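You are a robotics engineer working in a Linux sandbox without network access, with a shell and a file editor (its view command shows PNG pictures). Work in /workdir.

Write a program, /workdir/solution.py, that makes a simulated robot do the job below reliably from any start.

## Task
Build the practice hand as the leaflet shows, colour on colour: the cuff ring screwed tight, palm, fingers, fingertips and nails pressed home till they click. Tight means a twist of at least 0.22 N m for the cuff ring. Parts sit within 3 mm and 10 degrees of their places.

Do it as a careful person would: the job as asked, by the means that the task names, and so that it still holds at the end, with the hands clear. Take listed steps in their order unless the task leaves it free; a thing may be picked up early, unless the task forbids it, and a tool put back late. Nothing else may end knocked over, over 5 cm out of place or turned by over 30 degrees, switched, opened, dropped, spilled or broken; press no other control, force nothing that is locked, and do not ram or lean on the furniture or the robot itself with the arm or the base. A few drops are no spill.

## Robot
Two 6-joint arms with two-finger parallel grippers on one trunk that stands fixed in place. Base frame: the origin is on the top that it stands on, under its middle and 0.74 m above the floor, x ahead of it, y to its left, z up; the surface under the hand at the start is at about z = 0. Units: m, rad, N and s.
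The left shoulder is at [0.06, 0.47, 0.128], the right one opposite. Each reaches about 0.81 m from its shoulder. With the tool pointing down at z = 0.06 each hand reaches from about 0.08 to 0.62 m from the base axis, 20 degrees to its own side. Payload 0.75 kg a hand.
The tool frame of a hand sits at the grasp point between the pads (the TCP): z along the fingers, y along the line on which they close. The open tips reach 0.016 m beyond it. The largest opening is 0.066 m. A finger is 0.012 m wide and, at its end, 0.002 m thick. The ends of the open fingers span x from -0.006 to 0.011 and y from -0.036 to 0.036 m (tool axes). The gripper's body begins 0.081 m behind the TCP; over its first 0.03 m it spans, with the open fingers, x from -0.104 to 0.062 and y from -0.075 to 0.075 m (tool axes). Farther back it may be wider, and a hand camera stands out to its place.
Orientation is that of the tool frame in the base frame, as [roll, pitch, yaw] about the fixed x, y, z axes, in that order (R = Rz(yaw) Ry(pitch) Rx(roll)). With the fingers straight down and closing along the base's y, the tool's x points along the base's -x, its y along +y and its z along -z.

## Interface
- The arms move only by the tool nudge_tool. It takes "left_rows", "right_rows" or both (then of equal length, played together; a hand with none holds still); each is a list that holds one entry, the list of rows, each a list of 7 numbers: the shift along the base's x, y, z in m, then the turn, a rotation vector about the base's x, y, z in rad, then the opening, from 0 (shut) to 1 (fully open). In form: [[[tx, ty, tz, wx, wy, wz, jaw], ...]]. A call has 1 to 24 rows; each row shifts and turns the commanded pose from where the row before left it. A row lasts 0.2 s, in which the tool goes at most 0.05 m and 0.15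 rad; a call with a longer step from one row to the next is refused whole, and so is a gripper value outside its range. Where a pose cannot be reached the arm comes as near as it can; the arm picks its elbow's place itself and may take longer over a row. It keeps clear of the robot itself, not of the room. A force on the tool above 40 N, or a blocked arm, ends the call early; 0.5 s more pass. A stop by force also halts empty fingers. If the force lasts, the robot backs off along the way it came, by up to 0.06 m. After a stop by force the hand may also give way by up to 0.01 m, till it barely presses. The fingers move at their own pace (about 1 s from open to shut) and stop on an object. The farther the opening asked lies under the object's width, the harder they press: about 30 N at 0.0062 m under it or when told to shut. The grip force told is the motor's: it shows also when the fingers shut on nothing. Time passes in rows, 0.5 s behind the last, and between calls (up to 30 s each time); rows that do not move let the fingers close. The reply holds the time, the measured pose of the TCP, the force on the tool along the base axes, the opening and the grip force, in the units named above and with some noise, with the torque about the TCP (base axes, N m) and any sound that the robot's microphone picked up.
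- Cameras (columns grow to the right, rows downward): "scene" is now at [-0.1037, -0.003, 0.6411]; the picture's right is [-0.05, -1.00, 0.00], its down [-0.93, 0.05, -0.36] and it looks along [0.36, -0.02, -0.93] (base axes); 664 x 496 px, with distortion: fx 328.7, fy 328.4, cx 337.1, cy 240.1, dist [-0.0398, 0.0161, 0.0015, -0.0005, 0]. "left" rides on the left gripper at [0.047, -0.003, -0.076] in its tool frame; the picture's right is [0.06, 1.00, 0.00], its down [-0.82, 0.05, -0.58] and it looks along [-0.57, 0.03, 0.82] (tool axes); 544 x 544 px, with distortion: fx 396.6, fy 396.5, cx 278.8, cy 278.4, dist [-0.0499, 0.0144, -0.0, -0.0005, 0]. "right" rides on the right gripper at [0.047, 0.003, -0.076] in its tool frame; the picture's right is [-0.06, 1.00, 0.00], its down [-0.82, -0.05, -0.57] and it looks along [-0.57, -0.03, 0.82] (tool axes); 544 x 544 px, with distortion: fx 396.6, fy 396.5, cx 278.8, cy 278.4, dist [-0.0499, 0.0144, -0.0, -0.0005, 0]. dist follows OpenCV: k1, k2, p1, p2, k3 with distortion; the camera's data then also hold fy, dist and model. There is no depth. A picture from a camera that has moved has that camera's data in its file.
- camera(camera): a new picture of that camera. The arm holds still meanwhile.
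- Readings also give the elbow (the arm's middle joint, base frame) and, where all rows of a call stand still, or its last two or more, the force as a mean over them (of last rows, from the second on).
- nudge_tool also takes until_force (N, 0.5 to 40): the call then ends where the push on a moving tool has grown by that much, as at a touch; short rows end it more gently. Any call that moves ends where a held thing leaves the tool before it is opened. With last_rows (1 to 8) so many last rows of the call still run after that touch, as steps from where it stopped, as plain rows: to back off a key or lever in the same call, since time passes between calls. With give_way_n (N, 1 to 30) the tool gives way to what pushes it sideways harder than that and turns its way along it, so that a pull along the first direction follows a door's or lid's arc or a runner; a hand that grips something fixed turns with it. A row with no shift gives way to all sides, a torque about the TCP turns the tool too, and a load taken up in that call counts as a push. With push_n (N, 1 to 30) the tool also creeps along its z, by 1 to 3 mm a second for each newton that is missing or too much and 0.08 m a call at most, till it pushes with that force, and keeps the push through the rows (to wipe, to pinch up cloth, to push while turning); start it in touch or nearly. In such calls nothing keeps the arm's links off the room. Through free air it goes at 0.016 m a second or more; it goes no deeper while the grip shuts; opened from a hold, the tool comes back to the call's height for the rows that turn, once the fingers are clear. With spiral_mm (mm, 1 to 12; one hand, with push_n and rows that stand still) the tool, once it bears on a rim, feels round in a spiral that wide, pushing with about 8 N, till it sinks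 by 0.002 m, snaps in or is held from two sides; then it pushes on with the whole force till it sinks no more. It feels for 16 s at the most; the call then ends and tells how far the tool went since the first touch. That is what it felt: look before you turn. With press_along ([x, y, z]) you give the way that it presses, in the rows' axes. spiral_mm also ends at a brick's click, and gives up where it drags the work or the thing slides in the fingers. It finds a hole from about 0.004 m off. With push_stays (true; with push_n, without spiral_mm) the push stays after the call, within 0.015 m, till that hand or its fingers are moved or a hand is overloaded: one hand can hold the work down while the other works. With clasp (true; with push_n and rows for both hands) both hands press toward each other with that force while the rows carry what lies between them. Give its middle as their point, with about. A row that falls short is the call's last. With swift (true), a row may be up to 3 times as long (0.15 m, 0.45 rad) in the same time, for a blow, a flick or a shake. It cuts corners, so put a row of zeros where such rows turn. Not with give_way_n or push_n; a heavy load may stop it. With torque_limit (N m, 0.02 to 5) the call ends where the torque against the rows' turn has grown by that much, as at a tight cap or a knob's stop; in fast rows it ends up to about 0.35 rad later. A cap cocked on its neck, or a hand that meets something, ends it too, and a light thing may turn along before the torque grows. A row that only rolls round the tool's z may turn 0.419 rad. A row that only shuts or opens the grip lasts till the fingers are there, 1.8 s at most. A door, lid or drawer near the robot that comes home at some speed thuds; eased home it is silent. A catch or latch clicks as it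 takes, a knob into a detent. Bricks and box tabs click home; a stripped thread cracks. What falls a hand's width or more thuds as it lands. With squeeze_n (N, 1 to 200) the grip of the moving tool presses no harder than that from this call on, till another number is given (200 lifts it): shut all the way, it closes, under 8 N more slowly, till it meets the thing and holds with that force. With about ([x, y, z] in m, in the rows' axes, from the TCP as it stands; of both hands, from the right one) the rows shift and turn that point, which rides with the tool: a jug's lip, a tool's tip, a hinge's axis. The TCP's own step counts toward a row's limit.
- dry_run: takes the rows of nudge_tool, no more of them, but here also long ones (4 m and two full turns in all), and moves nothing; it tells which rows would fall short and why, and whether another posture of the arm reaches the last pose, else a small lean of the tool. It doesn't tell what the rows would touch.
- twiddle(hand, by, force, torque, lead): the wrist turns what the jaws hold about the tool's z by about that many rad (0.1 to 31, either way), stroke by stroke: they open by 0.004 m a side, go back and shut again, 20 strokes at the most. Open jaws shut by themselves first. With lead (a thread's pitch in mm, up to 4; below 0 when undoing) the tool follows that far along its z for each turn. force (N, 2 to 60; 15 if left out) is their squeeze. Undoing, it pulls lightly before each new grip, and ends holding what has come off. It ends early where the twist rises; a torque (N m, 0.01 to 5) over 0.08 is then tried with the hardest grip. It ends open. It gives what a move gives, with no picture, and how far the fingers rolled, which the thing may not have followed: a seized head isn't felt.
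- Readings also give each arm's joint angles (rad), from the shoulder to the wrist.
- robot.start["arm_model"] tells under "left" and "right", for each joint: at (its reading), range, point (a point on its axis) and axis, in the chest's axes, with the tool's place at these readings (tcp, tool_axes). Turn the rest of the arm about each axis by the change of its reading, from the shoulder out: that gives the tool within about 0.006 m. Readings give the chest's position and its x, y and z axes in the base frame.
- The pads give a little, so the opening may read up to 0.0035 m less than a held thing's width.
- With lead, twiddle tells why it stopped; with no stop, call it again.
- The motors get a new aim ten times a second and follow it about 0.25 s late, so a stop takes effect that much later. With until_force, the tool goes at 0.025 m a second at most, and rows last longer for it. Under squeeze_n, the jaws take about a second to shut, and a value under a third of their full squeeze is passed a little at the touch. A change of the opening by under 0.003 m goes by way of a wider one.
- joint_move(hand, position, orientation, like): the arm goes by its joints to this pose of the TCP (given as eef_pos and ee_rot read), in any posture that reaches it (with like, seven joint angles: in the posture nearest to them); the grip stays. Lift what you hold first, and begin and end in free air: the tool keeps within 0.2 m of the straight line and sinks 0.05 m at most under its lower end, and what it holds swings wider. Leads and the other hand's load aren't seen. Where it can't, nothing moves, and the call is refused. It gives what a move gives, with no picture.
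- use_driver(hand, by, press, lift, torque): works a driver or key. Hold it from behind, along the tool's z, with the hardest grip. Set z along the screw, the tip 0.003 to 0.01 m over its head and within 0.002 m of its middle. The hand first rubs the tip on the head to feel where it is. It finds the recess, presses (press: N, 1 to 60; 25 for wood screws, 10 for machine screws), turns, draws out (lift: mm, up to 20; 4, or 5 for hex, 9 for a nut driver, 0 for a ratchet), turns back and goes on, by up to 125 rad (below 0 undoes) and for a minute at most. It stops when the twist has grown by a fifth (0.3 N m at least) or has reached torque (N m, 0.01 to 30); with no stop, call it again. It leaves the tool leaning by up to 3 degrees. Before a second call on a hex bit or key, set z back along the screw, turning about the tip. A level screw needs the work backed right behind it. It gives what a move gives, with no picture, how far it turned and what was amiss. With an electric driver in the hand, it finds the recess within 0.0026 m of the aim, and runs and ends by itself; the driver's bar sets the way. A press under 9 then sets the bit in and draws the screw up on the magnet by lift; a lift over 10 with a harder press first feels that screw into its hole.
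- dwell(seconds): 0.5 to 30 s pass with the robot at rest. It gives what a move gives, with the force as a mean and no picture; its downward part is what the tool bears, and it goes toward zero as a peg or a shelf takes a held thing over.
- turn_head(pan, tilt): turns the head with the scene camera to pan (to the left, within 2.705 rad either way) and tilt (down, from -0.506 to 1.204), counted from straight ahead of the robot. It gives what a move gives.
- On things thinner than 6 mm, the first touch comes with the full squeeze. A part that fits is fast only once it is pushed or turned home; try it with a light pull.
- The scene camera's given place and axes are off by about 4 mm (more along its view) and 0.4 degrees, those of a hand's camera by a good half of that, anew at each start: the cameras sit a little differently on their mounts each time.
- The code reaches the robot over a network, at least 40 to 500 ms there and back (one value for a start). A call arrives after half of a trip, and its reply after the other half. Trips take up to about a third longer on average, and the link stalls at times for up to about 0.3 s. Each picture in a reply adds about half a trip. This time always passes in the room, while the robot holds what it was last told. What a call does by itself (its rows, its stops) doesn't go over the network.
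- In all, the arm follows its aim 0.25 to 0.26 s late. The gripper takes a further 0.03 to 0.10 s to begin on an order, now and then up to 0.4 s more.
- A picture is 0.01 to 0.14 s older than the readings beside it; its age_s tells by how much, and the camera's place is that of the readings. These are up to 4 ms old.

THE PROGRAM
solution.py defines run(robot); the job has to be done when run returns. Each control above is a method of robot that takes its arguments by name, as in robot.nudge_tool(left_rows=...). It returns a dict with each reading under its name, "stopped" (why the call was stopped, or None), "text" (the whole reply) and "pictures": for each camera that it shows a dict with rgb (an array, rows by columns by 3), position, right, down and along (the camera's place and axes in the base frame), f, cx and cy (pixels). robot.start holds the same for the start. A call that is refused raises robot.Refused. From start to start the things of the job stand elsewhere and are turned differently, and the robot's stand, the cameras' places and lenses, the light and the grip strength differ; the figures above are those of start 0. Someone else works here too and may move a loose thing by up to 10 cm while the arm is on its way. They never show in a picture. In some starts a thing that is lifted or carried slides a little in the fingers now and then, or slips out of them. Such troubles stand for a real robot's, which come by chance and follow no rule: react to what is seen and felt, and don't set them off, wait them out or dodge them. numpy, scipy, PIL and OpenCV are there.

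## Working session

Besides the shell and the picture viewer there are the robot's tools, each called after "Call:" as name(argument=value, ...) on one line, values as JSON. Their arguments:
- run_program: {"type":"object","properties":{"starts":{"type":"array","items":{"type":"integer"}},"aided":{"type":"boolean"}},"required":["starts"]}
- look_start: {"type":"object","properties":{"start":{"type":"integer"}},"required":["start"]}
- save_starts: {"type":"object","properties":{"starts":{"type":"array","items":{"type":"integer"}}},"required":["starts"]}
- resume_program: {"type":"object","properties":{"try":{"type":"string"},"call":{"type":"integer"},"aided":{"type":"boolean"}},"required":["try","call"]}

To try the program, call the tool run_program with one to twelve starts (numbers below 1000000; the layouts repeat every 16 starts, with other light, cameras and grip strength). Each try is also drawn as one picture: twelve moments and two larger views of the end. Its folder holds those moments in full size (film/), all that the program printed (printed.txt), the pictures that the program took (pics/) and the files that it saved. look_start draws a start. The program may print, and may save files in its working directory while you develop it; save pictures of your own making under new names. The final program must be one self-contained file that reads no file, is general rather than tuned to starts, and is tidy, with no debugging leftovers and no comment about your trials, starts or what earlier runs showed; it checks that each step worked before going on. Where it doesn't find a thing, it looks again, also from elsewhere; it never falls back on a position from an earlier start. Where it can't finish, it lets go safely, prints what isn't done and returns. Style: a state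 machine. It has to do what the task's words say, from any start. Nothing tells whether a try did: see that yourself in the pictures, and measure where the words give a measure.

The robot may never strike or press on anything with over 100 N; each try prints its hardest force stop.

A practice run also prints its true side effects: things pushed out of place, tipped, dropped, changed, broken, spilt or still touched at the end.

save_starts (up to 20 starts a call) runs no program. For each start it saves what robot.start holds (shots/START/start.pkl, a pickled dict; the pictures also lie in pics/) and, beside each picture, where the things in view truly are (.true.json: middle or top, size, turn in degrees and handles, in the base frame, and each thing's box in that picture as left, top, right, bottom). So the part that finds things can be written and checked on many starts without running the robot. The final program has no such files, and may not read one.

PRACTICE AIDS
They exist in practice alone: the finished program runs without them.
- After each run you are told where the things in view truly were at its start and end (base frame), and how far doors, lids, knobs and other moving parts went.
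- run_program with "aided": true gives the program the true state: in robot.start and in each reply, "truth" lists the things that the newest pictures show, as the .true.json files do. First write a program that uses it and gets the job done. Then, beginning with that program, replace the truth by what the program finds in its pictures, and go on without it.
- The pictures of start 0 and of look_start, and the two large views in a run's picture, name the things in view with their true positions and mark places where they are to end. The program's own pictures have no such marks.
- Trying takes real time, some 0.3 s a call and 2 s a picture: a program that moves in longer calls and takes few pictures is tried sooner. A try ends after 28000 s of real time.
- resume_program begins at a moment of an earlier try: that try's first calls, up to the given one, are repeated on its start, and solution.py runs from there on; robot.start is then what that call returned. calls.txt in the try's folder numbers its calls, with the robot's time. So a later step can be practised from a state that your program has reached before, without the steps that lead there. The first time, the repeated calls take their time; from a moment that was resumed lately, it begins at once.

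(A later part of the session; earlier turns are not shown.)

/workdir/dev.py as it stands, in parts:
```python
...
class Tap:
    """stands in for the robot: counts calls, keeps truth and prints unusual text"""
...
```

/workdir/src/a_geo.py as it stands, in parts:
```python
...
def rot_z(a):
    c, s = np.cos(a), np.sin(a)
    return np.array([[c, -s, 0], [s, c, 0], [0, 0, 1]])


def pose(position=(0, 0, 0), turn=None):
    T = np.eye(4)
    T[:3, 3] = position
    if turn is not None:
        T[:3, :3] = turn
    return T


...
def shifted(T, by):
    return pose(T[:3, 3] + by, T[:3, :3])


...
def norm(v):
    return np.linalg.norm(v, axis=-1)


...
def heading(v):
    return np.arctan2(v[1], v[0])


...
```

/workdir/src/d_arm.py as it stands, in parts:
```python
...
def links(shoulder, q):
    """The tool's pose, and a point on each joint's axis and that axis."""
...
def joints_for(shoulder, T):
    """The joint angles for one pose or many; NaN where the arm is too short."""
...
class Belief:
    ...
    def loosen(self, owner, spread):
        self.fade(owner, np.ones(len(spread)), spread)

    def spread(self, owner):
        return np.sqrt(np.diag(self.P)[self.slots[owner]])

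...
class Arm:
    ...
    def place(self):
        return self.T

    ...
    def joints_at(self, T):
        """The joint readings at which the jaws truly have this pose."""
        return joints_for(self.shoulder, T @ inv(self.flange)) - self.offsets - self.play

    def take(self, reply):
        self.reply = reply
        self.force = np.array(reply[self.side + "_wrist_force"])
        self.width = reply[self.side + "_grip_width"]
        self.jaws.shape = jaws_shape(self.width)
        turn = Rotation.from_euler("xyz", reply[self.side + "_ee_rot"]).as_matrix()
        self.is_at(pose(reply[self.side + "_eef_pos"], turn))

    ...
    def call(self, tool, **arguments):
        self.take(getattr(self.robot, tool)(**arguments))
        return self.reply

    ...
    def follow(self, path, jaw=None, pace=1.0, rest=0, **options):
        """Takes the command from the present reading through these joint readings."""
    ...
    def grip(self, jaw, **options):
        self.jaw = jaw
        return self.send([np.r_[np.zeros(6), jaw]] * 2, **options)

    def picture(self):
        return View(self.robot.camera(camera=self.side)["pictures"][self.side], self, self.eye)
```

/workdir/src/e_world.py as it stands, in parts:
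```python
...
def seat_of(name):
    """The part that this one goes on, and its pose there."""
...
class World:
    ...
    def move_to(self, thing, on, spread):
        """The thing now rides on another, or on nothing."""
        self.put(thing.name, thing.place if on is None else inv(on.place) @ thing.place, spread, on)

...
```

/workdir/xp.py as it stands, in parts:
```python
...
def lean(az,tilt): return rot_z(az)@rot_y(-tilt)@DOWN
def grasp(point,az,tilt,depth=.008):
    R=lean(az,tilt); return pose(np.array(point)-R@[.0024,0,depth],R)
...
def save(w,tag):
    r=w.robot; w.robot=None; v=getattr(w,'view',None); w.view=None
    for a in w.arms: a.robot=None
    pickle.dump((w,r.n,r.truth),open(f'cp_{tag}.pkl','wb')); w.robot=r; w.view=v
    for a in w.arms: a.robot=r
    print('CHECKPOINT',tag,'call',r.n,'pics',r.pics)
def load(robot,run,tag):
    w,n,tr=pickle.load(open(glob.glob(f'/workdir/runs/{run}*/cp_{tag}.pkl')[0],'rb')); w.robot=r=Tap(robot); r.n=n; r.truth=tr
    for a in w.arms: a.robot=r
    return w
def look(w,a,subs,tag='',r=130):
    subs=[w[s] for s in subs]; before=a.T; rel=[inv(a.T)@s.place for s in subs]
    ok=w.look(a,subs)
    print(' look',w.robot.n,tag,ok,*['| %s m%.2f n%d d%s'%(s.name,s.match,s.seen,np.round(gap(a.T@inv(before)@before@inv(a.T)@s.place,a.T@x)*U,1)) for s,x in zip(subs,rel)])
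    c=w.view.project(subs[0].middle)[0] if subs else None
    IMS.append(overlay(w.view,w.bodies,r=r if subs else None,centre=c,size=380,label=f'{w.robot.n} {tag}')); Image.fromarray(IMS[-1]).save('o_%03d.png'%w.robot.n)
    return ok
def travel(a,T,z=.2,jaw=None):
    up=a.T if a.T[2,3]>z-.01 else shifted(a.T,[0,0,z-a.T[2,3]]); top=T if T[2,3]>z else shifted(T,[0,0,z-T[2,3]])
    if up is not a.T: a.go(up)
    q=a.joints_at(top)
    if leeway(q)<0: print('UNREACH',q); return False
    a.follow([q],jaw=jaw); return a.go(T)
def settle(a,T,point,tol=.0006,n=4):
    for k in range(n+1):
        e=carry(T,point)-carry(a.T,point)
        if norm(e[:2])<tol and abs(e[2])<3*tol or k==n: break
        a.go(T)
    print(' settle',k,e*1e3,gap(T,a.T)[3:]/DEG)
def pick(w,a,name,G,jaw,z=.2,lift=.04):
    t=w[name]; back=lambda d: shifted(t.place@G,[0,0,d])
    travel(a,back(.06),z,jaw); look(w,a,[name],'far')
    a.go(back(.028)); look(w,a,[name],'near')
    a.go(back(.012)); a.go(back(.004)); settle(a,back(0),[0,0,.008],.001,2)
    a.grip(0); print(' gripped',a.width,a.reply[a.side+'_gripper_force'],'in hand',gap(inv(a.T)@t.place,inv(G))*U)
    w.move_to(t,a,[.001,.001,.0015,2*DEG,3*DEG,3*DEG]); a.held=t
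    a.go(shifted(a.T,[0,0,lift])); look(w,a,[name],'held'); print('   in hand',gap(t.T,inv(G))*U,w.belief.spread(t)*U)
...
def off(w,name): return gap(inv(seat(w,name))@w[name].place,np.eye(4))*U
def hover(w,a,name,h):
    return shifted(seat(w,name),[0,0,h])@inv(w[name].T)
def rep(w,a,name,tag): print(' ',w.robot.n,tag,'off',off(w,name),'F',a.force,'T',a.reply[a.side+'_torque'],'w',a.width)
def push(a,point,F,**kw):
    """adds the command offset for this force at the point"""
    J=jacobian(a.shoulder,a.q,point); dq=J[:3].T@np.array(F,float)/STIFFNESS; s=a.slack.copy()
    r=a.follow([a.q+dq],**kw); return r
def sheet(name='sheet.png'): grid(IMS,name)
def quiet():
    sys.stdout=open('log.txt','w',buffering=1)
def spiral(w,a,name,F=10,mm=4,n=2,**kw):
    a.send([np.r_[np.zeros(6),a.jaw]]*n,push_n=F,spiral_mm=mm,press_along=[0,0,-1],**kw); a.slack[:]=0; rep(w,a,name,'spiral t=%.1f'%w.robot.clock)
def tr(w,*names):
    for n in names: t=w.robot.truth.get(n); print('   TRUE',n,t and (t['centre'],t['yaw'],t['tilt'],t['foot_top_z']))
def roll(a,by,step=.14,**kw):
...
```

```bash
cd /workdir && cat runs/014_start8/log.txt; ls runs/014_start8 runs/014_start8/film | head -60; sed -n 70,125p runs/014_start8/calls.txt | cut -c1-200
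```

```text
76 first q6 168.3 Tz [0.04, 0.35, 0.09] F [-3.5 -5.3  1.7] off [ 0.09 -1.61  2.7 ]
 look 81 again True | ring m0.61 n275 d[ 0.9 -0.5  0.7 -0.   0.1 -0.1] | base m0.84 n219 d[ 0.7 -0.6 -0.3 -0.   0.1 -0.1]
   TRUE ring ([0.197, -0.03, 0.03], 42.0, 0, [0.022, 0.037])
   TRUE base ([0.197, -0.03, 0.019], 76.0, 0, [0.0, 0.038])
 settle 2 [-0.64 -0.94 -0.15] [-0.03  0.19  0.2 ]
86 gripped q6 -166.2 Tz [0.14, 0.04, 0.09] F [ 0.4 -1.8 -3.5] off [ 0.17 -0.13  3.95]
87 turn q6 -136.2 Tz [-0.16, 0.17, 0.11] F [1.7 3.9 0.3] off [ 0.23 -0.64  3.84]
88 turn q6 -105.1 Tz [-0.31, 0.1, 0.09] F [ 1.3  2.1 -0.6] off [ 0.01 -0.88  3.86]
89 turn q6 -74.7 Tz [-0.17, 0.1, 0.09] F [ 0.6 -2.  -2.4] off [-0.31 -1.13  4.03]
90 turn q6 -44.7 Tz [0.0, 0.12, 0.13] F [-1.  -7.6 -4.3] off [-1.23 -0.54  5.07]
91 turn q6 -15.2 Tz [0.0, 0.27, 0.14] F [-1.2 -7.5 -0.8] off [-1.51  0.28  5.59]
92 turn q6 14.4 Tz [0.21, 0.25, 0.07] F [-1.3 -7.3 -8.7] off [-1.05  1.23  6.08]
93 turn q6 43.3 Tz [0.04, 0.16, 0.12] F [-0.7 -4.8 -7.8] off [-0.51  1.5   6.08]
94 turn q6 72.3 Tz [0.11, 0.02, 0.13] F [-1.6 -5.2 -7.5] off [-0.24  3.03  5.98]
95 turn q6 101.2 Tz [0.14, -0.03, 0.1] F [-1.2  0.4 -5.8] off [1.65 6.25 5.41]
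96 turn q6 131.0 Tz [0.02, 0.02, 0.11] F [ 1.6  5.1 -1.9] off [3.29 8.04 3.54]
97 turn q6 160.7 Tz [-0.18, 0.32, 0.08] F [ 0.7  6.7 -1.9] off [3.31 7.57 3.73]
   TRUE ring ([0.19, -0.026, 0.028], 79.0, 0, [0.02, 0.035])
   TRUE base ([0.19, -0.026, 0.019], 67.0, 0, [0.0, 0.038])
 look 103 again True | ring m0.65 n239 d[-6.3  3.9 -0.9  0.2  0.2  0.4] | base m0.82 n230 d[-6.5  3.8 -0.   0.2  0.3  0.4]
   TRUE ring ([0.19, -0.026, 0.028], 79.0, 0, [0.02, 0.035])
   TRUE base ([0.19, -0.026, 0.019], 67.0, 0, [0.0, 0.038])
 settle 0 [ 0.62 -0.1   2.22] [-0.16 -0.34  0.2 ]
106 gripped q6 -166.6 Tz [0.03, 0.19, 0.08] F [ 0.5 -1.   4. ] off [ 0.16 -0.03  2.12]
107 turn q6 -137.5 Tz [-0.41, -0.1, 0.11] F [1.1 2.1 8. ] off [-1.04  3.07  1.65]
108 turn q6 -106.8 Tz [-0.5, 0.15, 0.09] F [0.8 1.3 8.5] off [-1.35  4.58  0.98]
109 turn q6 -76.4 Tz [-0.48, 0.17, 0.09] F [1.6 3.8 6.8] off [-0.88  6.1   0.54]
110 turn q6 -45.5 Tz [-0.22, 0.29, 0.08] F [1.7 1.5 1.8] off [0.18 7.33 0.39]
111 turn q6 -14.9 Tz [0.07, 0.39, 0.17] F [ 0.6 -0.8  0.5] off [1.35 8.09 0.33]
112 turn q6 15.3 Tz [0.27, 0.03, 0.08] F [ 1.1 -3.5  0.3] off [2.5  7.84 0.32]
113 turn q6 44.9 Tz [-0.07, -0.15, 0.11] F [ 0.  -3.8  0.1] off [3.89 7.02 0.34]
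114 turn q6 74.4 Tz [-0.19, -0.11, 0.15] F [ 1.8 -1.1 -0.3] off [4.67 5.71 0.31]
   [115 nudge_tool] stopped in row 4 (right hand): the torque grew by the amount asked; RESET
115 turn q6 86.0 Tz [0.08, -0.03, -0.27] F [-1.3  1.5  0.7] off [3.9  7.04 0.32]
   TRUE ring ([0.189, -0.027, 0.026], -174.0, 0, [0.019, 0.034])
   TRUE base ([0.189, -0.027, 0.019], 64.0, 0, [0.0, 0.038])
CHECKPOINT ringsnug call 116 pics 4
117 creep q6 85.5 Tz [-0.07, 0.18, 0.37] F [-0.2  0.2  4.2] off [3.85 7.16 0.32]
118 creep q6 86.8 Tz [-0.15, 0.17, 0.59] F [0.4 0.6 0.7] off [3.9  7.05 0.24]
   TRUE ring ([0.189, -0.027, 0.026], -175.0, 0, [0.019, 0.034])
   TRUE base ([0.189, -0.027, 0.019], 64.0, 0, [0.0, 0.038])
 look 122 done True | ring m0.56 n209 d[-5.2  3.2 -0.4  0.1 -0.1  0.6] | base m0.93 n228 d[-5.1  3.2 -0.2  0.1 -0.   0.6]
   TRUE ring ([0.189, -0.027, 0.026], -175.0, 0, [0.019, 0.034])
   TRUE base ([0.189, -0.027, 0.019], 64.0, 0, [0.0, 0.038])
[0.   0.   0.02]
CHECKPOINT ring call 122 pics 6
[0.84 0.33 1.59 0.03 1.24 0.87] [ 1.26  0.36  1.33  0.03  1.47 -0.08]
 look 126 far True | palm m0.81 n391 d[-1.6  2.8  0.5  0.1  0.  -0.2]
 look 128 near True | palm m0.80 n462 d[-0.1  0.3  0.2 -0.   0.  -0. ]
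 settle 1 [0.56 0.04 0.8 ] [ 0.08 -0.11 -0.05]
 gripped 0.0229 31.0 in hand [-1.3   0.37 -2.5  -0.08 -0.11  0.06]
 look 134 held True | palm m0.76 n540 d[ 0.3  0.3 -0.1  0.2 -0.1 -0. ]
   in hand [-1.59  0.73 -2.38 -0.26 -0.25  0.06] [0.18 0.23 0.13 0.27 0.26 0.25]
 look 138 over False | base m0.11 n128 d[ 0. -0.  0.  0.  0.  0.] | palm m0.72 n537 d[-0. -0. -0.  0.  0.  0.]
  138 over off [ 0.47 -1.53 49.74  0.16  0.    0.38] F [3.6 9.7 1. ] T [-0.06, 0.08, -0.04] w 0.0229
 look 140 over False | base m0.10 n145 d[-0.  0.  0.  0. -0. -0.] | palm m0.72 n534 d[-0.  0.  0.  0. -0.  0.]
  140 over off [-1.22  0.17 23.15 -0.12  0.1   0.48] F [2.3 5.5 1. ] T [-0.05, 0.0, 0.08] w 0.0229
  141 h0.02 off [-0.2   1.46 22.14  0.23 -0.14 -0.14] F [0.5 0.9 1.9] T [-0.12, -0.02, 0.08] w 0.0229
  142 h0.016 off [ 1.07  0.33 16.85  0.01 -0.04 -0.23] F [0.8 2.4 0.7] T [-0.05, 0.05, 0.0] w 0.0229
CHECKPOINT palmover call 142 pics 11
   [143 nudge_tool] the right tool went since the first touch: [0.0003, -0.0021, -0.0009]
  143 spiral t=203.8 off [-0.4  -0.04 11.91  0.18 -0.72 -0.23] F [-3.  -7.8  8.6] T [-0.11, 0.09, 0.07] w 0.0229
 look 144 sp False | base m0.10 n145 d[ 0. -0. -0. -0. -0.  0.] | palm m0.73 n549 d[ 0. -0.  0. -0. -0.  0.]
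  144 looked off [-0.4  -0.04 11.91  0.18 -0.72 -0.23] F [-3.  -7.8  8.6] T [-0.11, 0.09, 0.07] w 0.0229
   TRUE palm ([0.19, -0.044, 0.129], 77.0, 3, [0.072, 0.186])
CHECKPOINT palmin call 144 pics 12
  145 push off [-0.13 -0.24 11.89  0.18 -0.6  -0.06] F [-3.1 -6.4 11.5] T [-0.06, 0.12, -0.04] w 0.0229
  146 push off [-0.12 -0.31 11.89  0.18 -0.53  0.22] F [-2.1 -1.9 17. ] T [-0.26, 0.29, -0.05] w 0.0229
  147 push off [ 0.16 -0.85 11.8   0.06 -0.59  0.22] F [-2.5 -2.7 19.3] T [-0.1, 0.4, 0.05] w 0.0229
  148 push off [ 0.33 -1.12 11.7   0.06 -0.59  0.22] F [-2.4 -2.5 22.8] T [-0.17, 0.32, -0.03] w 0.0229
  149 push off [-0.12 -3.52 11.03 -0.4  -0.42  0.23] F [-3.3 -7.4 23.5] T [0.04, 0.21, 0.1] w 0.0232
  150 push off [-0.02 -4.67 10.85 -0.63 -0.42  0.23] F [-2.1 -5.7 27.4] T [0.12, 0.23, 0.07] w 0.0232
  151 push off [-0.08 -5.84 10.66 -0.8  -0.31  0.29] F [-1.8 -5.2 30.3] T [0.01, 0.25, 0.08] w 0.0232
 look 152 pressed False | base m0.31 n141 d[-0.  0.  0.  0.  0. -0.] | palm m0.77 n578 d[ 0.  0. -0. -0.  0. -0.]
  152 looked off [-0.08 -5.84 10.66 -0.8  -0.31  0.29] F [-1.8 -5.2 30.3] T [0.01, 0.25, 0.08] w 0.0232
   TRUE palm ([0.193, -0.044, 0.129], 77.0, 4, [0.071, 0.186])
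runs/014_start8:
calls.txt
cp_palmin.pkl
cp_palmover.pkl
cp_ring.pkl
cp_ringsnug.pkl
film
film.png
log.txt
o_081.png
o_103.png
o_122.png
o_126.png
o_128.png
o_134.png
o_138.png
o_140.png
o_144.png
o_152.png
pics
printed.txt
sheet.png
solution.py

runs/014_start8/film:
00_55s.png
01_69s.png
02_75s.png
03_86s.png
04_96s.png
05_110s.png
06_116s.png
07_131s.png
08_151s.png
09_169s.png
10_178s.png
11_210s.png
70 92.2 s nudge_tool
71 93.1 s nudge_tool
72 93.9 s nudge_tool
73 94.0 s camera
74 96.4 s nudge_tool
75 96.5 s camera
76 102.1 s nudge_tool
77 104.2 s nudge_tool
78 105.0 s nudge_tool
79 110.3 s nudge_tool
80 114.3 s nudge_tool
81 114.4 s camera
82 115.5 s nudge_tool
83 116.2 s nudge_tool
84 117.0 s nudge_tool
85 117.8 s nudge_tool
86 119.5 s nudge_tool
87 120.9 s nudge_tool
88 122.3 s nudge_tool
89 123.7 s nudge_tool
90 125.0 s nudge_tool
91 126.4 s nudge_tool
92 127.8 s nudge_tool
93 129.2 s nudge_tool
94 130.6 s nudge_tool
95 132.0 s nudge_tool
96 133.4 s nudge_tool
97 134.8 s nudge_tool
98 134.9 s camera
99 136.1 s nudge_tool
100 137.1 s nudge_tool
101 142.5 s nudge_tool
102 146.3 s nudge_tool
103 146.4 s camera
104 147.3 s nudge_tool
105 148.1 s nudge_tool
106 149.8 s nudge_tool
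107 151.2 s nudge_tool
108 152.8 s nudge_tool
109 154.1 s nudge_tool
110 155.5 s nudge_tool
111 156.9 s nudge_tool
112 158.3 s nudge_tool
113 159.7 s nudge_tool
114 161.1 s nudge_tool
115 162.3 s nudge_tool
116 162.4 s camera
117 163.3 s nudge_tool
118 164.1 s nudge_tool
119 164.2 s camera
120 165.4 s nudge_tool
121 166.6 s nudge_tool
122 166.7 s camera
123 168.7 s nudge_tool
124 170.3 s nudge_tool
125 171.5 s nudge_tool
```

View /workdir/start0/pics/000_scene.png

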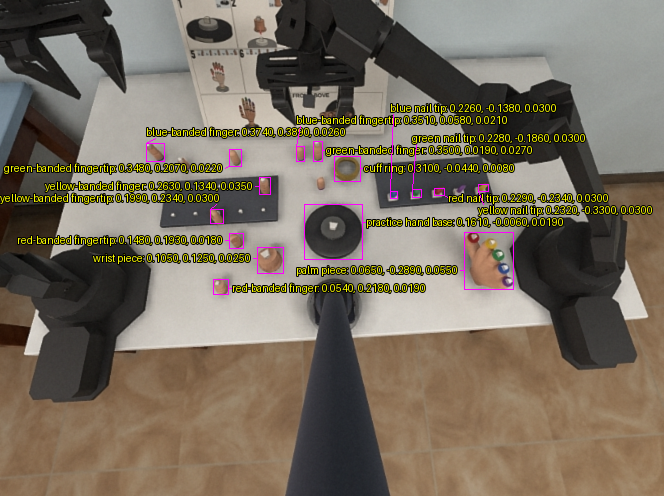

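```bash
cd /workdir
cat > solution.py <<'E'
import sys; sys.path.insert(0,'/workdir')
from xp import *
def run(robot):
  quiet()
  try:
    w=load(robot,'013','ringon'); L,R=w.arms; t=w['ring']; G=inv(t.T)
    def st(tag): print(w.robot.n,tag,'q6 %.1f'%(R.q[5]/DEG),'Tz',R.reply['right_torque'],'F',R.force,'off',off(w,'ring')[:3])
    def turn(by,pace,**kw):
        c=t.place[:3,3]; n=int(np.ceil(abs(by)/.14/pace)); path=[]
        for k in range(1,n+1):
            a=by*k/n; M=pose(c+[0,0,-.002*a/2/np.pi],rot_z(-a))@pose(-c); path.append(R.joints_at(M@R.T))
        path=np.unwrap(np.array([R.q]+path),axis=0)[1:]
        return R.follow(list(path),**kw)
    def again():
        R.grip(1); w.put('ring',pose([0,0,.022]),[.0005,.0005,.002,.01,.01,.01],w['base']); w.belief.loosen(w['base'],[.002,.002,0,0,0,.05])
        def at(h,q6):
            Rr=lean(heading(w['base'].place[:3,3]-R.shoulder)-q6,0)
            return pose(w['ring'].place[:3,3]+[0,0,G[2,3]+h],Rr)
        R.go(shifted(R.T,[0,0,.03])); R.follow([R.joints_at(at(.03,-2.85))]); look(w,R,['ring','base','wrist'],'again',250); tr(w,'ring','base'); print(w['base'].T[:3,3],heading(w['base'].T[:3,0])/DEG,t.T[:3,3]*1e3)
        R.go(at(.008,-2.85)); R.go(at(0,-2.85)); settle(R,at(0,-2.85),[0,0,.01],.001,2); R.grip(0); w.move_to(t,R,SEATED); st('gripped')
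    turn(2.85-R.q[5],1,torque_limit=.2); st('first')
    for s in range(3):
        again()
        for k in range(3):
            ok=turn(1.9,.55,torque_limit=.15); st('turn')
            if not ok: break
        if not ok: break
    for k in range(14):
        q=R.q.copy(); q[5]+=.015; R.follow([q]); st('creep')
        if R.reply['right_torque'][2]>.46: break
    R.grip(1); w.put('ring',pose([0,0,.020]),[.0005,.0005,.002,.01,.01,.01],w['base']); w.belief.loosen(w['base'],[.002,.002,0,0,0,.05])
    R.go(shifted(R.T,[0,0,.06])); look(w,R,['ring','base','wrist'],'done',250); tr(w,'ring','base'); print(w['base'].T[:3,3],heading(w['base'].T[:3,0])/DEG,t.T[:3,3]*1e3)
    save(w,'ring')
    # palm
    t=w['palm']; w.belief.loosen(t,[.002,.002,0,0,0,.02]); G=grasp([-3*MM,0,.078],0,0,.010)
    pick(w,R,'palm',G,.8,.2,.03)
    travel(R,hover(w,R,'palm',.05),.21); look(w,R,['base','palm'],'over',270); rep(w,R,'palm','over')
    R.go(hover(w,R,'palm',.025)); look(w,R,['base','palm'],'over',270); rep(w,R,'palm','over')
    for h in (.020,.016):
        R.go(hover(w,R,'palm',h)); rep(w,R,'palm','h%g'%h)
    save(w,'palmover')
    spiral(w,R,'palm',12)
    w.belief.loosen(t,[.001]*3+[.03]*3); look(w,R,['base','palm'],'sp',270); rep(w,R,'palm','looked'); tr(w,'palm')
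    save(w,'palmin')
    for k in range(7):
        if 'click' in R.reply['text'] or R.force[2]>34: break
        push(R,t.place[:3,3],[0,0,-4]); rep(w,R,'palm','push')
    w.belief.loosen(t,[.001]*3+[.03]*3); look(w,R,['base','palm'],'pressed',270); rep(w,R,'palm','looked'); tr(w,'palm')
    R.grip(.8); w.put('palm',seat_of('palm')[1],SEATED*[1,1,10,2,2,2],w['wrist']); R.held=None
    R.go(shifted(R.T,[0,0,.06])); look(w,R,['base','palm'],'free',270); rep(w,R,'palm','looked'); tr(w,'palm')
    save(w,'palm')
  finally: sheet()
E
```

```text
(no output)
```

Call:
resume_program(try="013_start8", call=75, aided=true)

```text
start 8: the program ran to its end; ended at 215 s after 75 calls; force stops 0; side effects: none; picture: runs/015_start8/film.png
truly, at the start (base frame, m): practice hand base middle [0.211, 0.017, 0.019], turned 8.0 degrees; wrist piece middle [0.059, 0.199, 0.025], turned -80.0 degrees; cuff ring middle [0.075, -0.132, 0.008], turned -136.0 degrees; palm piece middle [0.331, -0.139, 0.055], turned -2.0 degrees; red-banded finger middle [0.119, 0.254, 0.019], turned -90.0 degrees; red-banded fingertip middle [0.189, 0.464, 0.018], turned 10.0 degrees; red nail tip middle [0.236, -0.224, 0.03], turned -57.0 degrees; yellow-banded finger middle [0.318, 0.435, 0.025], turned 70.0 degrees; yellow-banded fingertip middle [0.162, 0.347, 0.02], turned -74.0 degrees; green-banded finger middle [0.353, 0.049, 0.027], turned 158.0 degrees; green-banded fingertip middle [0.263, 0.289, 0.032], turned -130.0 degrees; blue-banded finger middle [0.257, 0.126, 0.026], turned 134.0 degrees; blue-banded fingertip middle [0.098, 0.026, 0.021], turned 69.0 degrees; purple-banded finger middle [0.339, 0.185, 0.02], turned -165.0 degrees; purple-banded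 fingertip middle [0.249, 0.376, 0.028], turned -143.0 degrees; finger board middle [0.247, 0.285, 0.009], turned -90.0 degrees
truly, at the end (base frame, m): practice hand base middle [0.187, -0.027, 0.019], turned 57.0 degrees; wrist piece middle [0.187, -0.027, 0.05], turned 58.0 degrees; cuff ring middle [0.187, -0.027, 0.026], turned -180.0 degrees; palm piece middle [0.177, -0.04, 0.117], turned 59.0 degrees; red-banded finger middle [0.119, 0.254, 0.019], turned -90.0 degrees; red-banded fingertip middle [0.189, 0.464, 0.018], turned 10.0 degrees; red nail tip middle [0.237, -0.226, 0.03], turned -57.0 degrees; yellow-banded finger middle [0.318, 0.435, 0.025], turned 70.0 degrees; yellow-banded fingertip middle [0.162, 0.347, 0.02], turned -74.0 degrees; yellow nail tip middle [0.289, -0.306, 0.03], turned -57.0 degrees; green-banded finger middle [0.353, 0.049, 0.027], turned 158.0 degrees; green-banded fingertip middle [0.263, 0.289, 0.032], turned -130.0 degrees; green nail tip middle [0.211, -0.185, 0.03], turned -57.0 degrees; blue-banded finger middle [0.257, 0.126, 0.026], turned 134.0 degrees; blue-banded fingertip middle [0.098, 0.026, 0.021], turned 69.0 degrees; purple-banded finger middle [0.339, 0.185, 0.02], turned -165.0 degrees
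```

```bash
cd /workdir && cat runs/015*/log.txt
```

```text
76 first q6 163.1 Tz [0.01, 0.25, 0.1] F [-1.2 -2.6  3.5] off [-0.34 -1.41  3.51]
 look 81 again True | ring m0.63 n255 d[ 0.8 -0.7  0.9 -0.2  0.1 -0.4] | base m0.82 n231 d[ 0.6 -0.8  0.  -0.1  0.1 -0.4] | wrist m0.63 n284 d[ 0.7 -0.8  0.  -0.   0.1 -0.4]
   TRUE ring ([0.197, -0.03, 0.03], 46.0, 0, [0.022, 0.037])
   TRUE base ([0.197, -0.03, 0.019], 76.0, 0, [0.0, 0.038])
[ 0.2  -0.03 -0.  ] 77.18988453337832 [ 0.1  -0.12 22.91]
 settle 2 [-0.21  0.85  0.21] [ 0.23 -0.03 -0.21]
86 gripped q6 -163.6 Tz [-0.08, 0.04, 0.04] F [ 1.   0.7 -2.1] off [ 0.1  -0.12  3.91]
88 turn q6 -52.8 Tz [0.24, -0.01, 0.13] F [-3.8 -9.4 -3.1] off [-3.17  3.2   4.14]
90 turn q6 52.4 Tz [0.33, 0.19, 0.14] F [0.7 1.5 0.9] off [0.37 2.45 5.63]
92 turn q6 161.2 Tz [0.05, 0.43, 0.06] F [ 1.9  7.7 -0.3] off [0.83 1.88 3.56]
 look 97 again True | ring m0.66 n247 d[-1.4  0.9 -1.1 -0.1  0.1 -3. ] | base m0.84 n238 d[-1.6  0.8 -0.2 -0.1  0.1 -3. ] | wrist m0.68 n283 d[-1.5  0.8 -0.2 -0.   0.1 -3. ]
   TRUE ring ([0.195, -0.03, 0.028], 78.0, 0, [0.02, 0.035])
   TRUE base ([0.195, -0.03, 0.019], 73.0, 0, [0.0, 0.038])
[ 0.2  -0.03 -0.  ] 74.22585435769362 [ 0.09 -0.11 21.09]
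 settle 2 [ 0.93 -0.19  1.2 ] [ 0.1   0.08 -0.01]
102 gripped q6 -163.5 Tz [-0.06, 0.21, -0.01] F [2.2 2.  0.4] off [ 0.09 -0.11  2.09]
104 turn q6 -53.7 Tz [0.4, -0.18, 0.11] F [-3.  -7.7 -2.3] off [-3.04  3.22  2.87]
106 turn q6 51.8 Tz [0.44, 0.17, 0.09] F [1.1 2.1 0.2] off [-0.94  3.08  2.75]
   [107 nudge_tool] stopped in row 13 (right hand): the torque grew by the amount asked; RESET
107 turn q6 100.4 Tz [0.67, -0.32, -0.22] F [-2.  -5.9  0. ] off [-0.68  3.26 -0.52]
108 creep q6 100.2 Tz [0.69, -0.23, 0.15] F [-2.  -6.2  0. ] off [-0.68  3.26 -0.52]
109 creep q6 100.9 Tz [0.54, -0.16, 0.25] F [-0.6 -2.3 -0.3] off [-0.59  3.68 -0.52]
110 creep q6 101.7 Tz [0.59, -0.19, 0.31] F [-1.8 -4.4  0. ] off [-0.73  4.46 -0.43]
111 creep q6 102.2 Tz [0.6, -0.14, 0.38] F [-1.3 -2.6  0.6] off [-0.75  4.55 -0.43]
112 creep q6 103.4 Tz [0.42, -0.16, 0.45] F [-0.9 -2.7 -0.2] off [-0.75  4.95 -0.53]
113 creep q6 103.9 Tz [0.43, -0.1, 0.5] F [-0.3 -3.5  0.4] off [-0.57  4.98 -0.63]
 look 116 done True | ring m0.56 n205 d[ -9.2   3.5   0.7  -0.2  -0.1 -14.9] | base m0.95 n227 d[ -9.2   3.4  -0.2  -0.1   0.1 -14.9] | wrist m0.78 n271 d[ -9.2   3.4  -0.2  -0.    0.1 -14.9]
   TRUE ring ([0.187, -0.027, 0.026], -180.0, 0, [0.019, 0.034])
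   TRUE base ([0.187, -0.027, 0.019], 57.0, 0, [0.0, 0.038])
[ 0.19 -0.03 -0.  ] 59.16770600409026 [-0.    0.   20.96]
CHECKPOINT ring call 116 pics 3
 look 120 far True | palm m0.82 n377 d[-0.3  2.   0.7  0.1  0.  -0.4]
 look 122 near True | palm m0.79 n456 d[-0.2  0.2  0.6  0.   0.   0. ]
 settle 2 [3.09 2.09 3.55] [ 0.75 -0.44 -0.37]
 gripped 0.0232 30.6 in hand [-3.6   2.68 -3.4  -0.77 -0.41  0.36]
 look 129 held True | palm m0.74 n556 d[ 0.1  0.6  0.2  1.7 -0.2 -0.1]
   in hand [-3.71  3.32 -3.63 -2.46 -0.57  0.46] [0.17 0.23 0.13 0.27 0.26 0.25]
 look 133 over True | base m0.98 n112 d[-1.7 -0.1  0.2  0.  -0.   0.2] | palm m0.68 n536 d[ 0.5 -0.3 -0.3 -0.3 -0.6  0.1]
  133 over off [ 2.25 -3.73 50.51 -0.39 -0.14 -0.05] F [1.5 2.6 1.4] T [-0.03, 0.04, 0.07] w 0.0229
 look 135 over True | base m0.98 n144 d[-0.1 -0.3  0.1 -0.  -0.   0. ] | palm m0.73 n537 d[ 0.3 -0.2 -0.1 -0.2 -0.3  0. ]
  135 over off [ 0.84  0.09 23.64 -0.57 -0.04  0.02] F [1.8 8.4 0.3] T [-0.02, -0.06, 0.05] w 0.0229
  136 h0.02 off [ 0.01  2.28 20.98  0.28  0.09  0.12] F [2.9 9.5 0. ] T [-0.08, -0.06, -0.05] w 0.0229
  137 h0.016 off [-0.5   1.26 16.02  0.28 -0.02  0.16] F [2.  8.6 0.5] T [-0.01, 0.06, 0.0] w 0.0229
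CHECKPOINT palmover call 137 pics 8
   [138 nudge_tool] the right tool went since the first touch: [0.0002, -0.0003, -0.0111] heard: snap stopped in row 2 (right hand): it sank and bears again, or is held from two sides; RESET
  138 spiral t=205.9 off [ 0.93  2.    0.48  1.06 -1.89  0.14] F [1.1 2.1 1.3] T [-0.1, -0.05, 0.01] w 0.0229
 look 139 sp True | base m0.99 n147 d[-0.4  0.3 -0.2  0.   0.   0. ] | palm m0.79 n530 d[-0.1 -2.6 -0.6 -2.1  0.2  0.1]
  139 looked off [-1.38  0.27  0.11  0.11 -0.    0.17] F [1.1 2.1 1.3] T [-0.1, -0.05, 0.01] w 0.0229
   TRUE palm ([0.177, -0.04, 0.117], 59.0, 0, [0.062, 0.171])
CHECKPOINT palmin call 139 pics 9
  140 push off [-1.46  0.06  0.12 -0.   -0.    0.17] F [0.2 1.1 3.9] T [0.05, 0.08, 0.03] w 0.0229
  141 push off [-1.46  0.06  0.12 -0.   -0.    0.17] F [-1.2 -0.2  8.1] T [0.08, -0.05, 0.0] w 0.0229
  142 push off [-1.46  0.06  0.02 -0.   -0.    0.17] F [-1.5 -2.1  7.7] T [0.31, 0.12, 0.03] w 0.0229
  143 push off [-1.46  0.07  0.01 -0.   -0.    0.17] F [ 1.   4.2 14. ] T [0.02, 0.29, 0.02] w 0.0229
  144 push off [-1.49 -0.07  0.01 -0.   -0.    0.17] F [-0.2 -0.5 16.1] T [0.26, 0.22, -0.04] w 0.0229
  145 push off [-1.49 -0.23  0.02 -0.12 -0.01  0.17] F [-0.1  5.1 24. ] T [-0.01, 0.3, -0.05] w 0.0229
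  146 push off [-1.49 -0.3   0.02 -0.18 -0.01  0.29] F [-0.9 -1.6 22.4] T [0.28, 0.09, -0.09] w 0.0229
 look 147 pressed True | base m0.99 n146 d[ 0.2 -0.1 -0.  -0.  -0.   0. ] | palm m0.79 n531 d[-0.1  0.1  0.1  0.1  0.1 -0. ]
  147 looked off [-1.47  0.03  0.13 -0.03 -0.03  0.25] F [-0.9 -1.6 22.4] T [0.28, 0.09, -0.09] w 0.0229
   TRUE palm ([0.177, -0.04, 0.117], 59.0, 0, [0.062, 0.171])
 look 150 free True | base m0.97 n162 d[-0.3 -0.  -0.4 -0.  -0.1  0.1] | palm m0.77 n476 d[-0.5 -0.3 -0.6 -0.2  0.1  0.3]
  150 looked off [-0.26  0.01 -0.16 -0.    0.33  0.21] F [ 0.2  0.  -3.3] T [0.08, 0.0, -0.05] w 0.053
   TRUE palm ([0.177, -0.04, 0.117], 59.0, 0, [0.062, 0.171])
CHECKPOINT palm call 150 pics 11
```

```bash
cd /workdir
python3 -c "
from dev import *
for f in ('runs/013_start8/cp_ringon.pkl','runs/015_start8/cp_palm.pkl'):
  w,n,tr=pickle.load(open(f,'rb'))
  for a in w.arms: print(a.side,a.offsets/DEG,gap(a.flange,np.eye(4))*U,w.belief.spread(a)[12:]*U,w.belief.spread(a)[:6]/DEG)
"; cat runs/015_start8/printed.txt | tail -5; python3 - <<'E'
import pickle
s=pickle.load(open('/workdir/shots/8/start.pkl','rb'))
print(s['arm_model']['right']); print(s['right_eef_pos'],s['right_ee_rot'],s['right_joint angles'])
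E
```

```text
left [-0.82  0.4  -0.43  1.91 -0.18 -0.78] [ 1.74  0.73  1.69  0.1   0.07 -0.  ] [0.5  0.55 1.01 0.13 0.14 0.25] [0.14 0.17 0.25 0.16 0.27 0.34]
right [ 1.07  0.27 -0.49 -1.49 -0.92  0.32] [ 0.8   0.85  1.78 -0.01  0.1   0.  ] [0.71 0.59 0.97 0.12 0.15 0.25] [0.12 0.19 0.27 0.15 0.25 0.32]
left [-0.82  0.42 -0.45  1.92 -0.19 -0.86] [ 1.82  0.72  1.68  0.1   0.07 -0.  ] [0.49 0.55 1.01 0.13 0.13 0.25] [0.13 0.17 0.25 0.16 0.27 0.33]
right [ 1.1   0.25 -0.37 -1.54 -1.1   0.37] [ 0.76  0.42  1.5  -0.08  0.18  0.  ] [0.3  0.32 0.86 0.07 0.09 0.25] [0.1  0.14 0.2  0.11 0.18 0.3 ]
{'at': [0.00209, -0.06493, 0.0, 1.73503, 0.0, 1.49226, 0.00209], 'range': [[-3.05433, 3.05433], [-1.81514, 1.22173], [0.0, 0.0], [0.03491, 3.10669], [-3.05433, 3.05433], [-1.8326, 2.19911], [-3.05433, 3.05433]], 'point': [[0.06, -0.47, -0.048], [0.06, -0.47, 0.0], [0.06, -0.47, 0.0], [0.1, -0.4699, 0.3033], [0.299, -0.4695, 0.2834], [0.3985, -0.4693, 0.2735], [0.3963, -0.4693, 0.1688]], 'axis': [[0.0, 0.0, 1.0], [-0.0021, 1.0, 0.0], [0.0, 0.0, 0.0], [-0.0021, 1.0, 0.0], [0.9951, 0.0021, -0.0991], [-0.0021, 1.0, 0.0001], [-0.0207, 0.0, -0.9998]], 'slides': [False, False, False, False, False, False, False], 'tcp': [0.3944, -0.4693, 0.0738], 'tool_axes': [[-0.9998, 0.0008, 0.0199], [0.0008, 1.0, 0.0], [-0.0199, 0.0, -0.9998]]}
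[0.3943, -0.4694, 0.2018] [-3.142, -0.019, 3.142] [0.002, -0.065, 0.0, 1.735, 0.0, 1.492, 0.002]
```

View /workdir/runs/015_start8/sheet.png

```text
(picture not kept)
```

```bash
cd /workdir && cat > solution.py <<'E'
import sys; sys.path.insert(0,'/workdir')
from xp import *
def run(robot):
  quiet()
  try:
    w=load(robot,'013','ringon'); L,R=w.arms; t=w['ring']; G=inv(t.T)
    def st(tag,pic=False):
        s=''
        if pic:
            R.picture(); T=w.robot.truth; s='ring %s %s base %s %s rel %s'%(T['ring']['foot_top_z'][0],T['ring']['yaw'],T['base']['centre'][:2],T['base']['yaw'],(T['ring']['yaw']-T['base']['yaw'])%360)
        print(w.robot.n,tag,'q6 %.1f'%(R.q[5]/DEG),'Tz',R.reply['right_torque'],'F',R.force,'off',off(w,'ring')[:3],s)
    def turn(by,pace=1,**kw):
        return R.follow([R.q+[0,0,0,0,0,by]],pace=pace,**kw)
    def again():
        R.grip(1); w.put('ring',pose([0,0,.022]),[.0005,.0005,.002,.01,.01,.01],w['base']); w.belief.loosen(w['base'],[.002,.002,0,0,0,.05])
        def at(h,q6):
            Rr=lean(heading(w['base'].place[:3,3]-R.shoulder)-q6,0)
            return pose(w['ring'].place[:3,3]+[0,0,G[2,3]+h]+Rr@[R.flange[0,3],0,0],Rr)
        R.go(shifted(R.T,[0,0,.03])); R.follow([R.joints_at(at(.03,-2.85))]); look(w,R,['ring','base','wrist'],'again',250); tr(w,'ring','base'); print(w['base'].T[:3,3],heading(w['base'].T[:3,0])/DEG,t.T[:3,3]*1e3)
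        R.go(at(.008,-2.85)); R.go(at(0,-2.85)); settle(R,at(0,-2.85),[0,0,.01],.001,2); R.grip(0); w.move_to(t,R,SEATED); st('gripped')
    turn(2.85-R.q[5],1,torque_limit=.2); st('first')
    again()
    for k in range(6):
        ok=turn(.95,torque_limit=.15); st('turn',k%2)
    again()
    for k in range(4):
        ok=turn(.95,torque_limit=.15); st('turn',k%2)
    save(w,'ringnear')
    for k in range(30):
        turn(.08 if k<4 else .04); st('creep',1)
        if R.reply['right_torque'][2]>.7: break
  finally: sheet()
E
```

```text
(no output)
```

Call:
resume_program(try="013_start8", call=75, aided=true)

```text
start 8: the program ran to its end; ended at 175 s after 66 calls; force stops 0; side effects: hand cuff is still touched; picture: runs/016_start8/film.png
truly, at the start (base frame, m): practice hand base middle [0.211, 0.017, 0.019], turned 8.0 degrees; wrist piece middle [0.059, 0.199, 0.025], turned -80.0 degrees; cuff ring middle [0.075, -0.132, 0.008], turned -136.0 degrees; palm piece middle [0.331, -0.139, 0.055], turned -2.0 degrees; red-banded finger middle [0.119, 0.254, 0.019], turned -90.0 degrees; red-banded fingertip middle [0.189, 0.464, 0.018], turned 10.0 degrees; red nail tip middle [0.236, -0.224, 0.03], turned -57.0 degrees; yellow-banded finger middle [0.318, 0.435, 0.025], turned 70.0 degrees; yellow-banded fingertip middle [0.162, 0.347, 0.02], turned -74.0 degrees; green-banded finger middle [0.353, 0.049, 0.027], turned 158.0 degrees; green-banded fingertip middle [0.263, 0.289, 0.032], turned -130.0 degrees; blue-banded finger middle [0.257, 0.126, 0.026], turned 134.0 degrees; blue-banded fingertip middle [0.098, 0.026, 0.021], turned 69.0 degrees; purple-banded finger middle [0.339, 0.185, 0.02], turned -165.0 degrees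; purple-banded fingertip middle [0.249, 0.376, 0.028], turned -143.0 degrees; finger board middle [0.247, 0.285, 0.009], turned -90.0 degrees
truly, at the end (base frame, m): practice hand base middle [0.192, -0.031, 0.019], turned 71.0 degrees; wrist piece middle [0.192, -0.031, 0.05], turned 72.0 degrees; cuff ring middle [0.192, -0.031, 0.026], turned -169.0 degrees; palm piece middle [0.331, -0.139, 0.055], turned -2.0 degrees; red-banded finger middle [0.119, 0.254, 0.019], turned -90.0 degrees; red-banded fingertip middle [0.189, 0.464, 0.018], turned 10.0 degrees; red nail tip middle [0.237, -0.227, 0.03], turned -57.0 degrees; yellow-banded finger middle [0.318, 0.435, 0.025], turned 70.0 degrees; yellow-banded fingertip middle [0.162, 0.347, 0.02], turned -74.0 degrees; yellow nail tip middle [0.289, -0.307, 0.03], turned -57.0 degrees; green-banded finger middle [0.353, 0.049, 0.027], turned 158.0 degrees; green-banded fingertip middle [0.263, 0.289, 0.032], turned -130.0 degrees; blue-banded finger middle [0.257, 0.126, 0.026], turned 134.0 degrees; blue-banded fingertip middle [0.098, 0.026, 0.021], turned 69.0 degrees; purple-banded finger middle [0.339, 0.185, 0.02], turned -165.0 degrees; purple-banded fingertip middle [0.249, 0.376, 0.028], turned -143.0 degrees
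```

```bash
cd /workdir && cat runs/016*/log.txt
```

```text
76 first q6 162.9 Tz [0.09, -0.25, 0.09] F [-3.6 -6.6  1.8] off [-0.43 -1.4   3.05] 
 look 81 again True | ring m0.66 n250 d[ 0.8 -0.6  0.8 -0.2  0.1 -0.4] | base m0.84 n244 d[ 0.6 -0.7 -0.1 -0.2  0.1 -0.3] | wrist m0.63 n281 d[ 0.7 -0.7 -0.1 -0.1  0.1 -0.3]
   TRUE ring ([0.197, -0.03, 0.03], 46.0, 0, [0.022, 0.037])
   TRUE base ([0.197, -0.03, 0.019], 76.0, 0, [0.0, 0.038])
[ 0.2  -0.03 -0.  ] 77.24897892121675 [ 0.1 -0.1 22.9]
 settle 2 [-0.01  1.89  1.39] [ 0.37 -0.26  0.03]
86 gripped q6 -163.7 Tz [-0.13, 0.06, -0.06] F [ 1.6  1.5 -2. ] off [ 0.1 -0.1  3.9] 
87 turn q6 -107.7 Tz [0.31, 0.16, 0.11] F [-3.2 -7.7 -3.6] off [-2.4   2.41  5.44] 
89 turn q6 -51.6 Tz [0.25, 0.23, 0.11] F [-2.9 -7.5 -3.9] off [-3.36  3.04  5.4 ] ring 0.022 -63.0 base [0.194, -0.033] 72.0 rel 225.0
90 turn q6 3.9 Tz [0.21, 0.46, 0.08] F [-3.3 -9.2 -6.2] off [-4.76  5.17  7.81] 
92 turn q6 59.4 Tz [0.47, 0.35, 0.03] F [-1.7 -8.3 -4.8] off [-1.53  4.84  9.79] ring 0.024 -172.0 base [0.193, -0.031] 72.0 rel 116.0
93 turn q6 114.9 Tz [0.39, 0.1, 0.08] F [-2.6 -9.7 -8. ] off [-3.29  2.43  5.22] 
95 turn q6 169.9 Tz [-0.02, 0.8, 0.08] F [ -4.2 -10.2  -2.9] off [-2.37  4.58  8.98] ring 0.022 79.0 base [0.192, -0.03] 75.0 rel 4.0
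 look 100 again True | ring m0.66 n241 d[-3.9  0.2 -0.9  0.   0.  -0.8] | base m0.85 n241 d[-4.1  0.2 -0.  -0.1  0.1 -0.8] | wrist m0.69 n282 d[-4.1  0.3 -0.  -0.1  0.1 -0.7]
   TRUE ring ([0.193, -0.03, 0.028], 79.0, 0, [0.02, 0.035])
   TRUE base ([0.193, -0.03, 0.019], 75.0, 0, [0.0, 0.038])
[ 0.19 -0.03 -0.  ] 76.5005549535375 [ 0.02 -0.2  21.17]
 settle 0 [0.61 0.4  0.07] [-0.04 -0.46 -0.14]
103 gripped q6 -164.3 Tz [-0.03, 0.16, 0.05] F [-0.5 -0.7  7. ] off [ 0.02 -0.2   2.17] 
104 turn q6 -110.3 Tz [0.54, -0.06, 0.08] F [-1.8 -3.6  0.5] off [-0.17 -0.06  1.45] 
106 turn q6 -56.2 Tz [0.49, -0.36, 0.07] F [-2.2 -2.1  0.5] off [-0.42  0.02  1.07] ring 0.02 -28.0 base [0.193, -0.03] 75.0 rel 257.0
107 turn q6 -1.8 Tz [0.28, 0.03, 0.12] F [-0.3 -0.6 -0.7] off [-0.58  0.27  0.46] 
109 turn q6 53.1 Tz [0.7, 0.16, 0.06] F [-1.1 -0.7  0.6] off [-0.41  0.54  0.34] ring 0.019 -138.0 base [0.193, -0.03] 75.0 rel 147.0
CHECKPOINT ringnear call 109 pics 7
111 creep q6 57.3 Tz [0.71, 0.02, 0.13] F [-0.6 -1.1  0.1] off [-0.42  0.57  0.22] ring 0.019 -142.0 base [0.193, -0.03] 75.0 rel 143.0
113 creep q6 61.9 Tz [0.35, 0.21, 0.08] F [1.5 3.5 2. ] off [-0.43  0.57  0.13] ring 0.019 -147.0 base [0.193, -0.03] 75.0 rel 138.0
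115 creep q6 66.7 Tz [0.42, 0.18, 0.14] F [1.2 3.4 1.5] off [-0.38  0.57  0.13] ring 0.019 -151.0 base [0.193, -0.03] 75.0 rel 134.0
117 creep q6 71.2 Tz [0.53, 0.15, 0.19] F [-0.9 -0.5  0.1] off [-0.42  0.54  0.03] ring 0.019 -156.0 base [0.193, -0.03] 75.0 rel 129.0
119 creep q6 73.2 Tz [0.35, 0.11, 0.26] F [0.4 3.4 1.7] off [-0.4   0.54  0.03] ring 0.019 -158.0 base [0.193, -0.03] 75.0 rel 127.0
121 creep q6 75.2 Tz [0.59, -0.07, 0.39] F [-0.9 -1.9  0.4] off [-0.39  0.55  0.02] ring 0.019 -160.0 base [0.193, -0.03] 75.0 rel 125.0
123 creep q6 77.3 Tz [0.5, -0.06, 0.43] F [-0.1 -2.  -0.3] off [-0.34  0.54 -0.07] ring 0.019 -162.0 base [0.193, -0.03] 75.0 rel 123.0
125 creep q6 80.2 Tz [0.11, 0.04, 0.42] F [1.1 4.5 2.2] off [-0.46  0.24  0.03] ring 0.019 -163.0 base [0.193, -0.03] 75.0 rel 122.0
127 creep q6 82.4 Tz [0.28, -0.07, 0.33] F [ 0.   0.  -0.2] off [-0.45  0.67 -0.07] ring 0.019 -163.0 base [0.193, -0.03] 75.0 rel 122.0
129 creep q6 84.5 Tz [0.37, -0.1, 0.33] F [-0.5 -2.  -0.7] off [-0.35  0.81 -0.18] ring 0.019 -163.0 base [0.193, -0.03] 74.0 rel 123.0
131 creep q6 86.8 Tz [0.36, -0.06, 0.46] F [ 0.8 -1.2 -0.2] off [-0.39  0.65 -0.17] ring 0.019 -163.0 base [0.193, -0.031] 74.0 rel 123.0
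133 creep q6 88.7 Tz [0.55, -0.16, 0.56] F [-1.7 -2.2 -0.1] off [-0.73  0.69 -0.29] ring 0.019 -164.0 base [0.193, -0.031] 74.0 rel 122.0
135 creep q6 91.3 Tz [0.36, -0.11, 0.59] F [0.7 0.9 1. ] off [-1.21  0.47 -0.18] ring 0.019 -165.0 base [0.193, -0.031] 74.0 rel 121.0
137 creep q6 93.4 Tz [0.29, -0.11, 0.7] F [-0.4 -0.9  1.5] off [-1.33  0.54 -0.29] ring 0.019 -167.0 base [0.192, -0.031] 73.0 rel 120.0
139 creep q6 95.6 Tz [0.4, -0.17, 0.69] F [-1.  -1.8  2.8] off [-1.27  1.28 -0.49] ring 0.019 -168.0 base [0.192, -0.031] 72.0 rel 120.0
141 creep q6 97.5 Tz [0.17, -0.05, 0.75] F [0.8 2.  2.2] off [-1.33  1.55 -0.49] ring 0.019 -169.0 base [0.192, -0.031] 71.0 rel 120.0
```

```bash
cd /workdir
cat > solution.py <<'E'
import sys; sys.path.insert(0,'/workdir')
from xp import *
def run(robot):
    r=Tap(robot); w=World(r); L,R=w.arms; rng=np.random.default_rng(1); log=[]
    for a in w.arms:
        a.aim=a.q.copy()
        t0=r.clock
        rep=a.call('joint_move',hand=a.side,position=a.reply[a.side+'_eef_pos'],orientation=a.reply[a.side+'_ee_rot']); print('jm',r.clock-t0,(a.aim-a.q)/DEG)
    d=robot.dry_run(left_rows=[[[0,0,.02,0,0,0,1],[0.6,0,0,0,0,0,1]]]); print(d)
    def both(targets,rest=0,n=None):
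        rows={}
        n=n or int(max(max(np.ceil(norm(gap(links(a.shoulder,t)[0],links(a.shoulder,a.aim)[0])[:3])/.03),np.ceil(np.abs(t-a.aim).sum()/.13)) for a,t in zip(w.arms,targets)))
        for a,t in zip(w.arms,targets):
            P=[links(a.shoulder,q)[0] for q in np.linspace(a.aim,t,n+1)]
            rows[a.side+'_rows']=[[list(np.r_[gap(B,A),1]) for A,B in zip(P,P[1:])]+[[0,0,0,0,0,0,1]]*rest]; a.aim=t.copy()
        rep=r.nudge_tool(**rows)
        for a in w.arms: a.take(rep)
        log.append((rep['clock'],rest,[(a.aim.copy(),a.q.copy(),a.force,np.array(rep[a.side+'_torque'])) for a in w.arms],rep['stopped']))
    for block in range(5):
        c=[joints_for(a.shoulder,pose([rng.uniform(.2,.3),s*rng.uniform(.15,.3),rng.uniform(.2,.26)],lean(-s*.9+rng.uniform(-.5,.5),rng.uniform(0,.6)))) for a,s in zip(w.arms,(1,-1))]
        mid=[(a.aim+x)/2 for a,x in zip(w.arms,c)]; both(mid); both(c)
        for k in range(9):
            big=[x+rng.uniform(-1,1,6)*3*DEG for x in c]; both(big,rest=2*(k%2))
            if k%3==0: both([a.aim for a in w.arms],rest=3,n=1)
            for j in range(3):
                both([a.aim+rng.uniform(-1,1,6)*SLACK*(2.5 if j==0 else 1)+rng.uniform(-1,1,6)*.1*DEG for a in w.arms],rest=2*(k%2))
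    pickle.dump((log,[a.shoulder for a in w.arms]),open('log.pkl','wb'))
E
```

```text
(no output)
```

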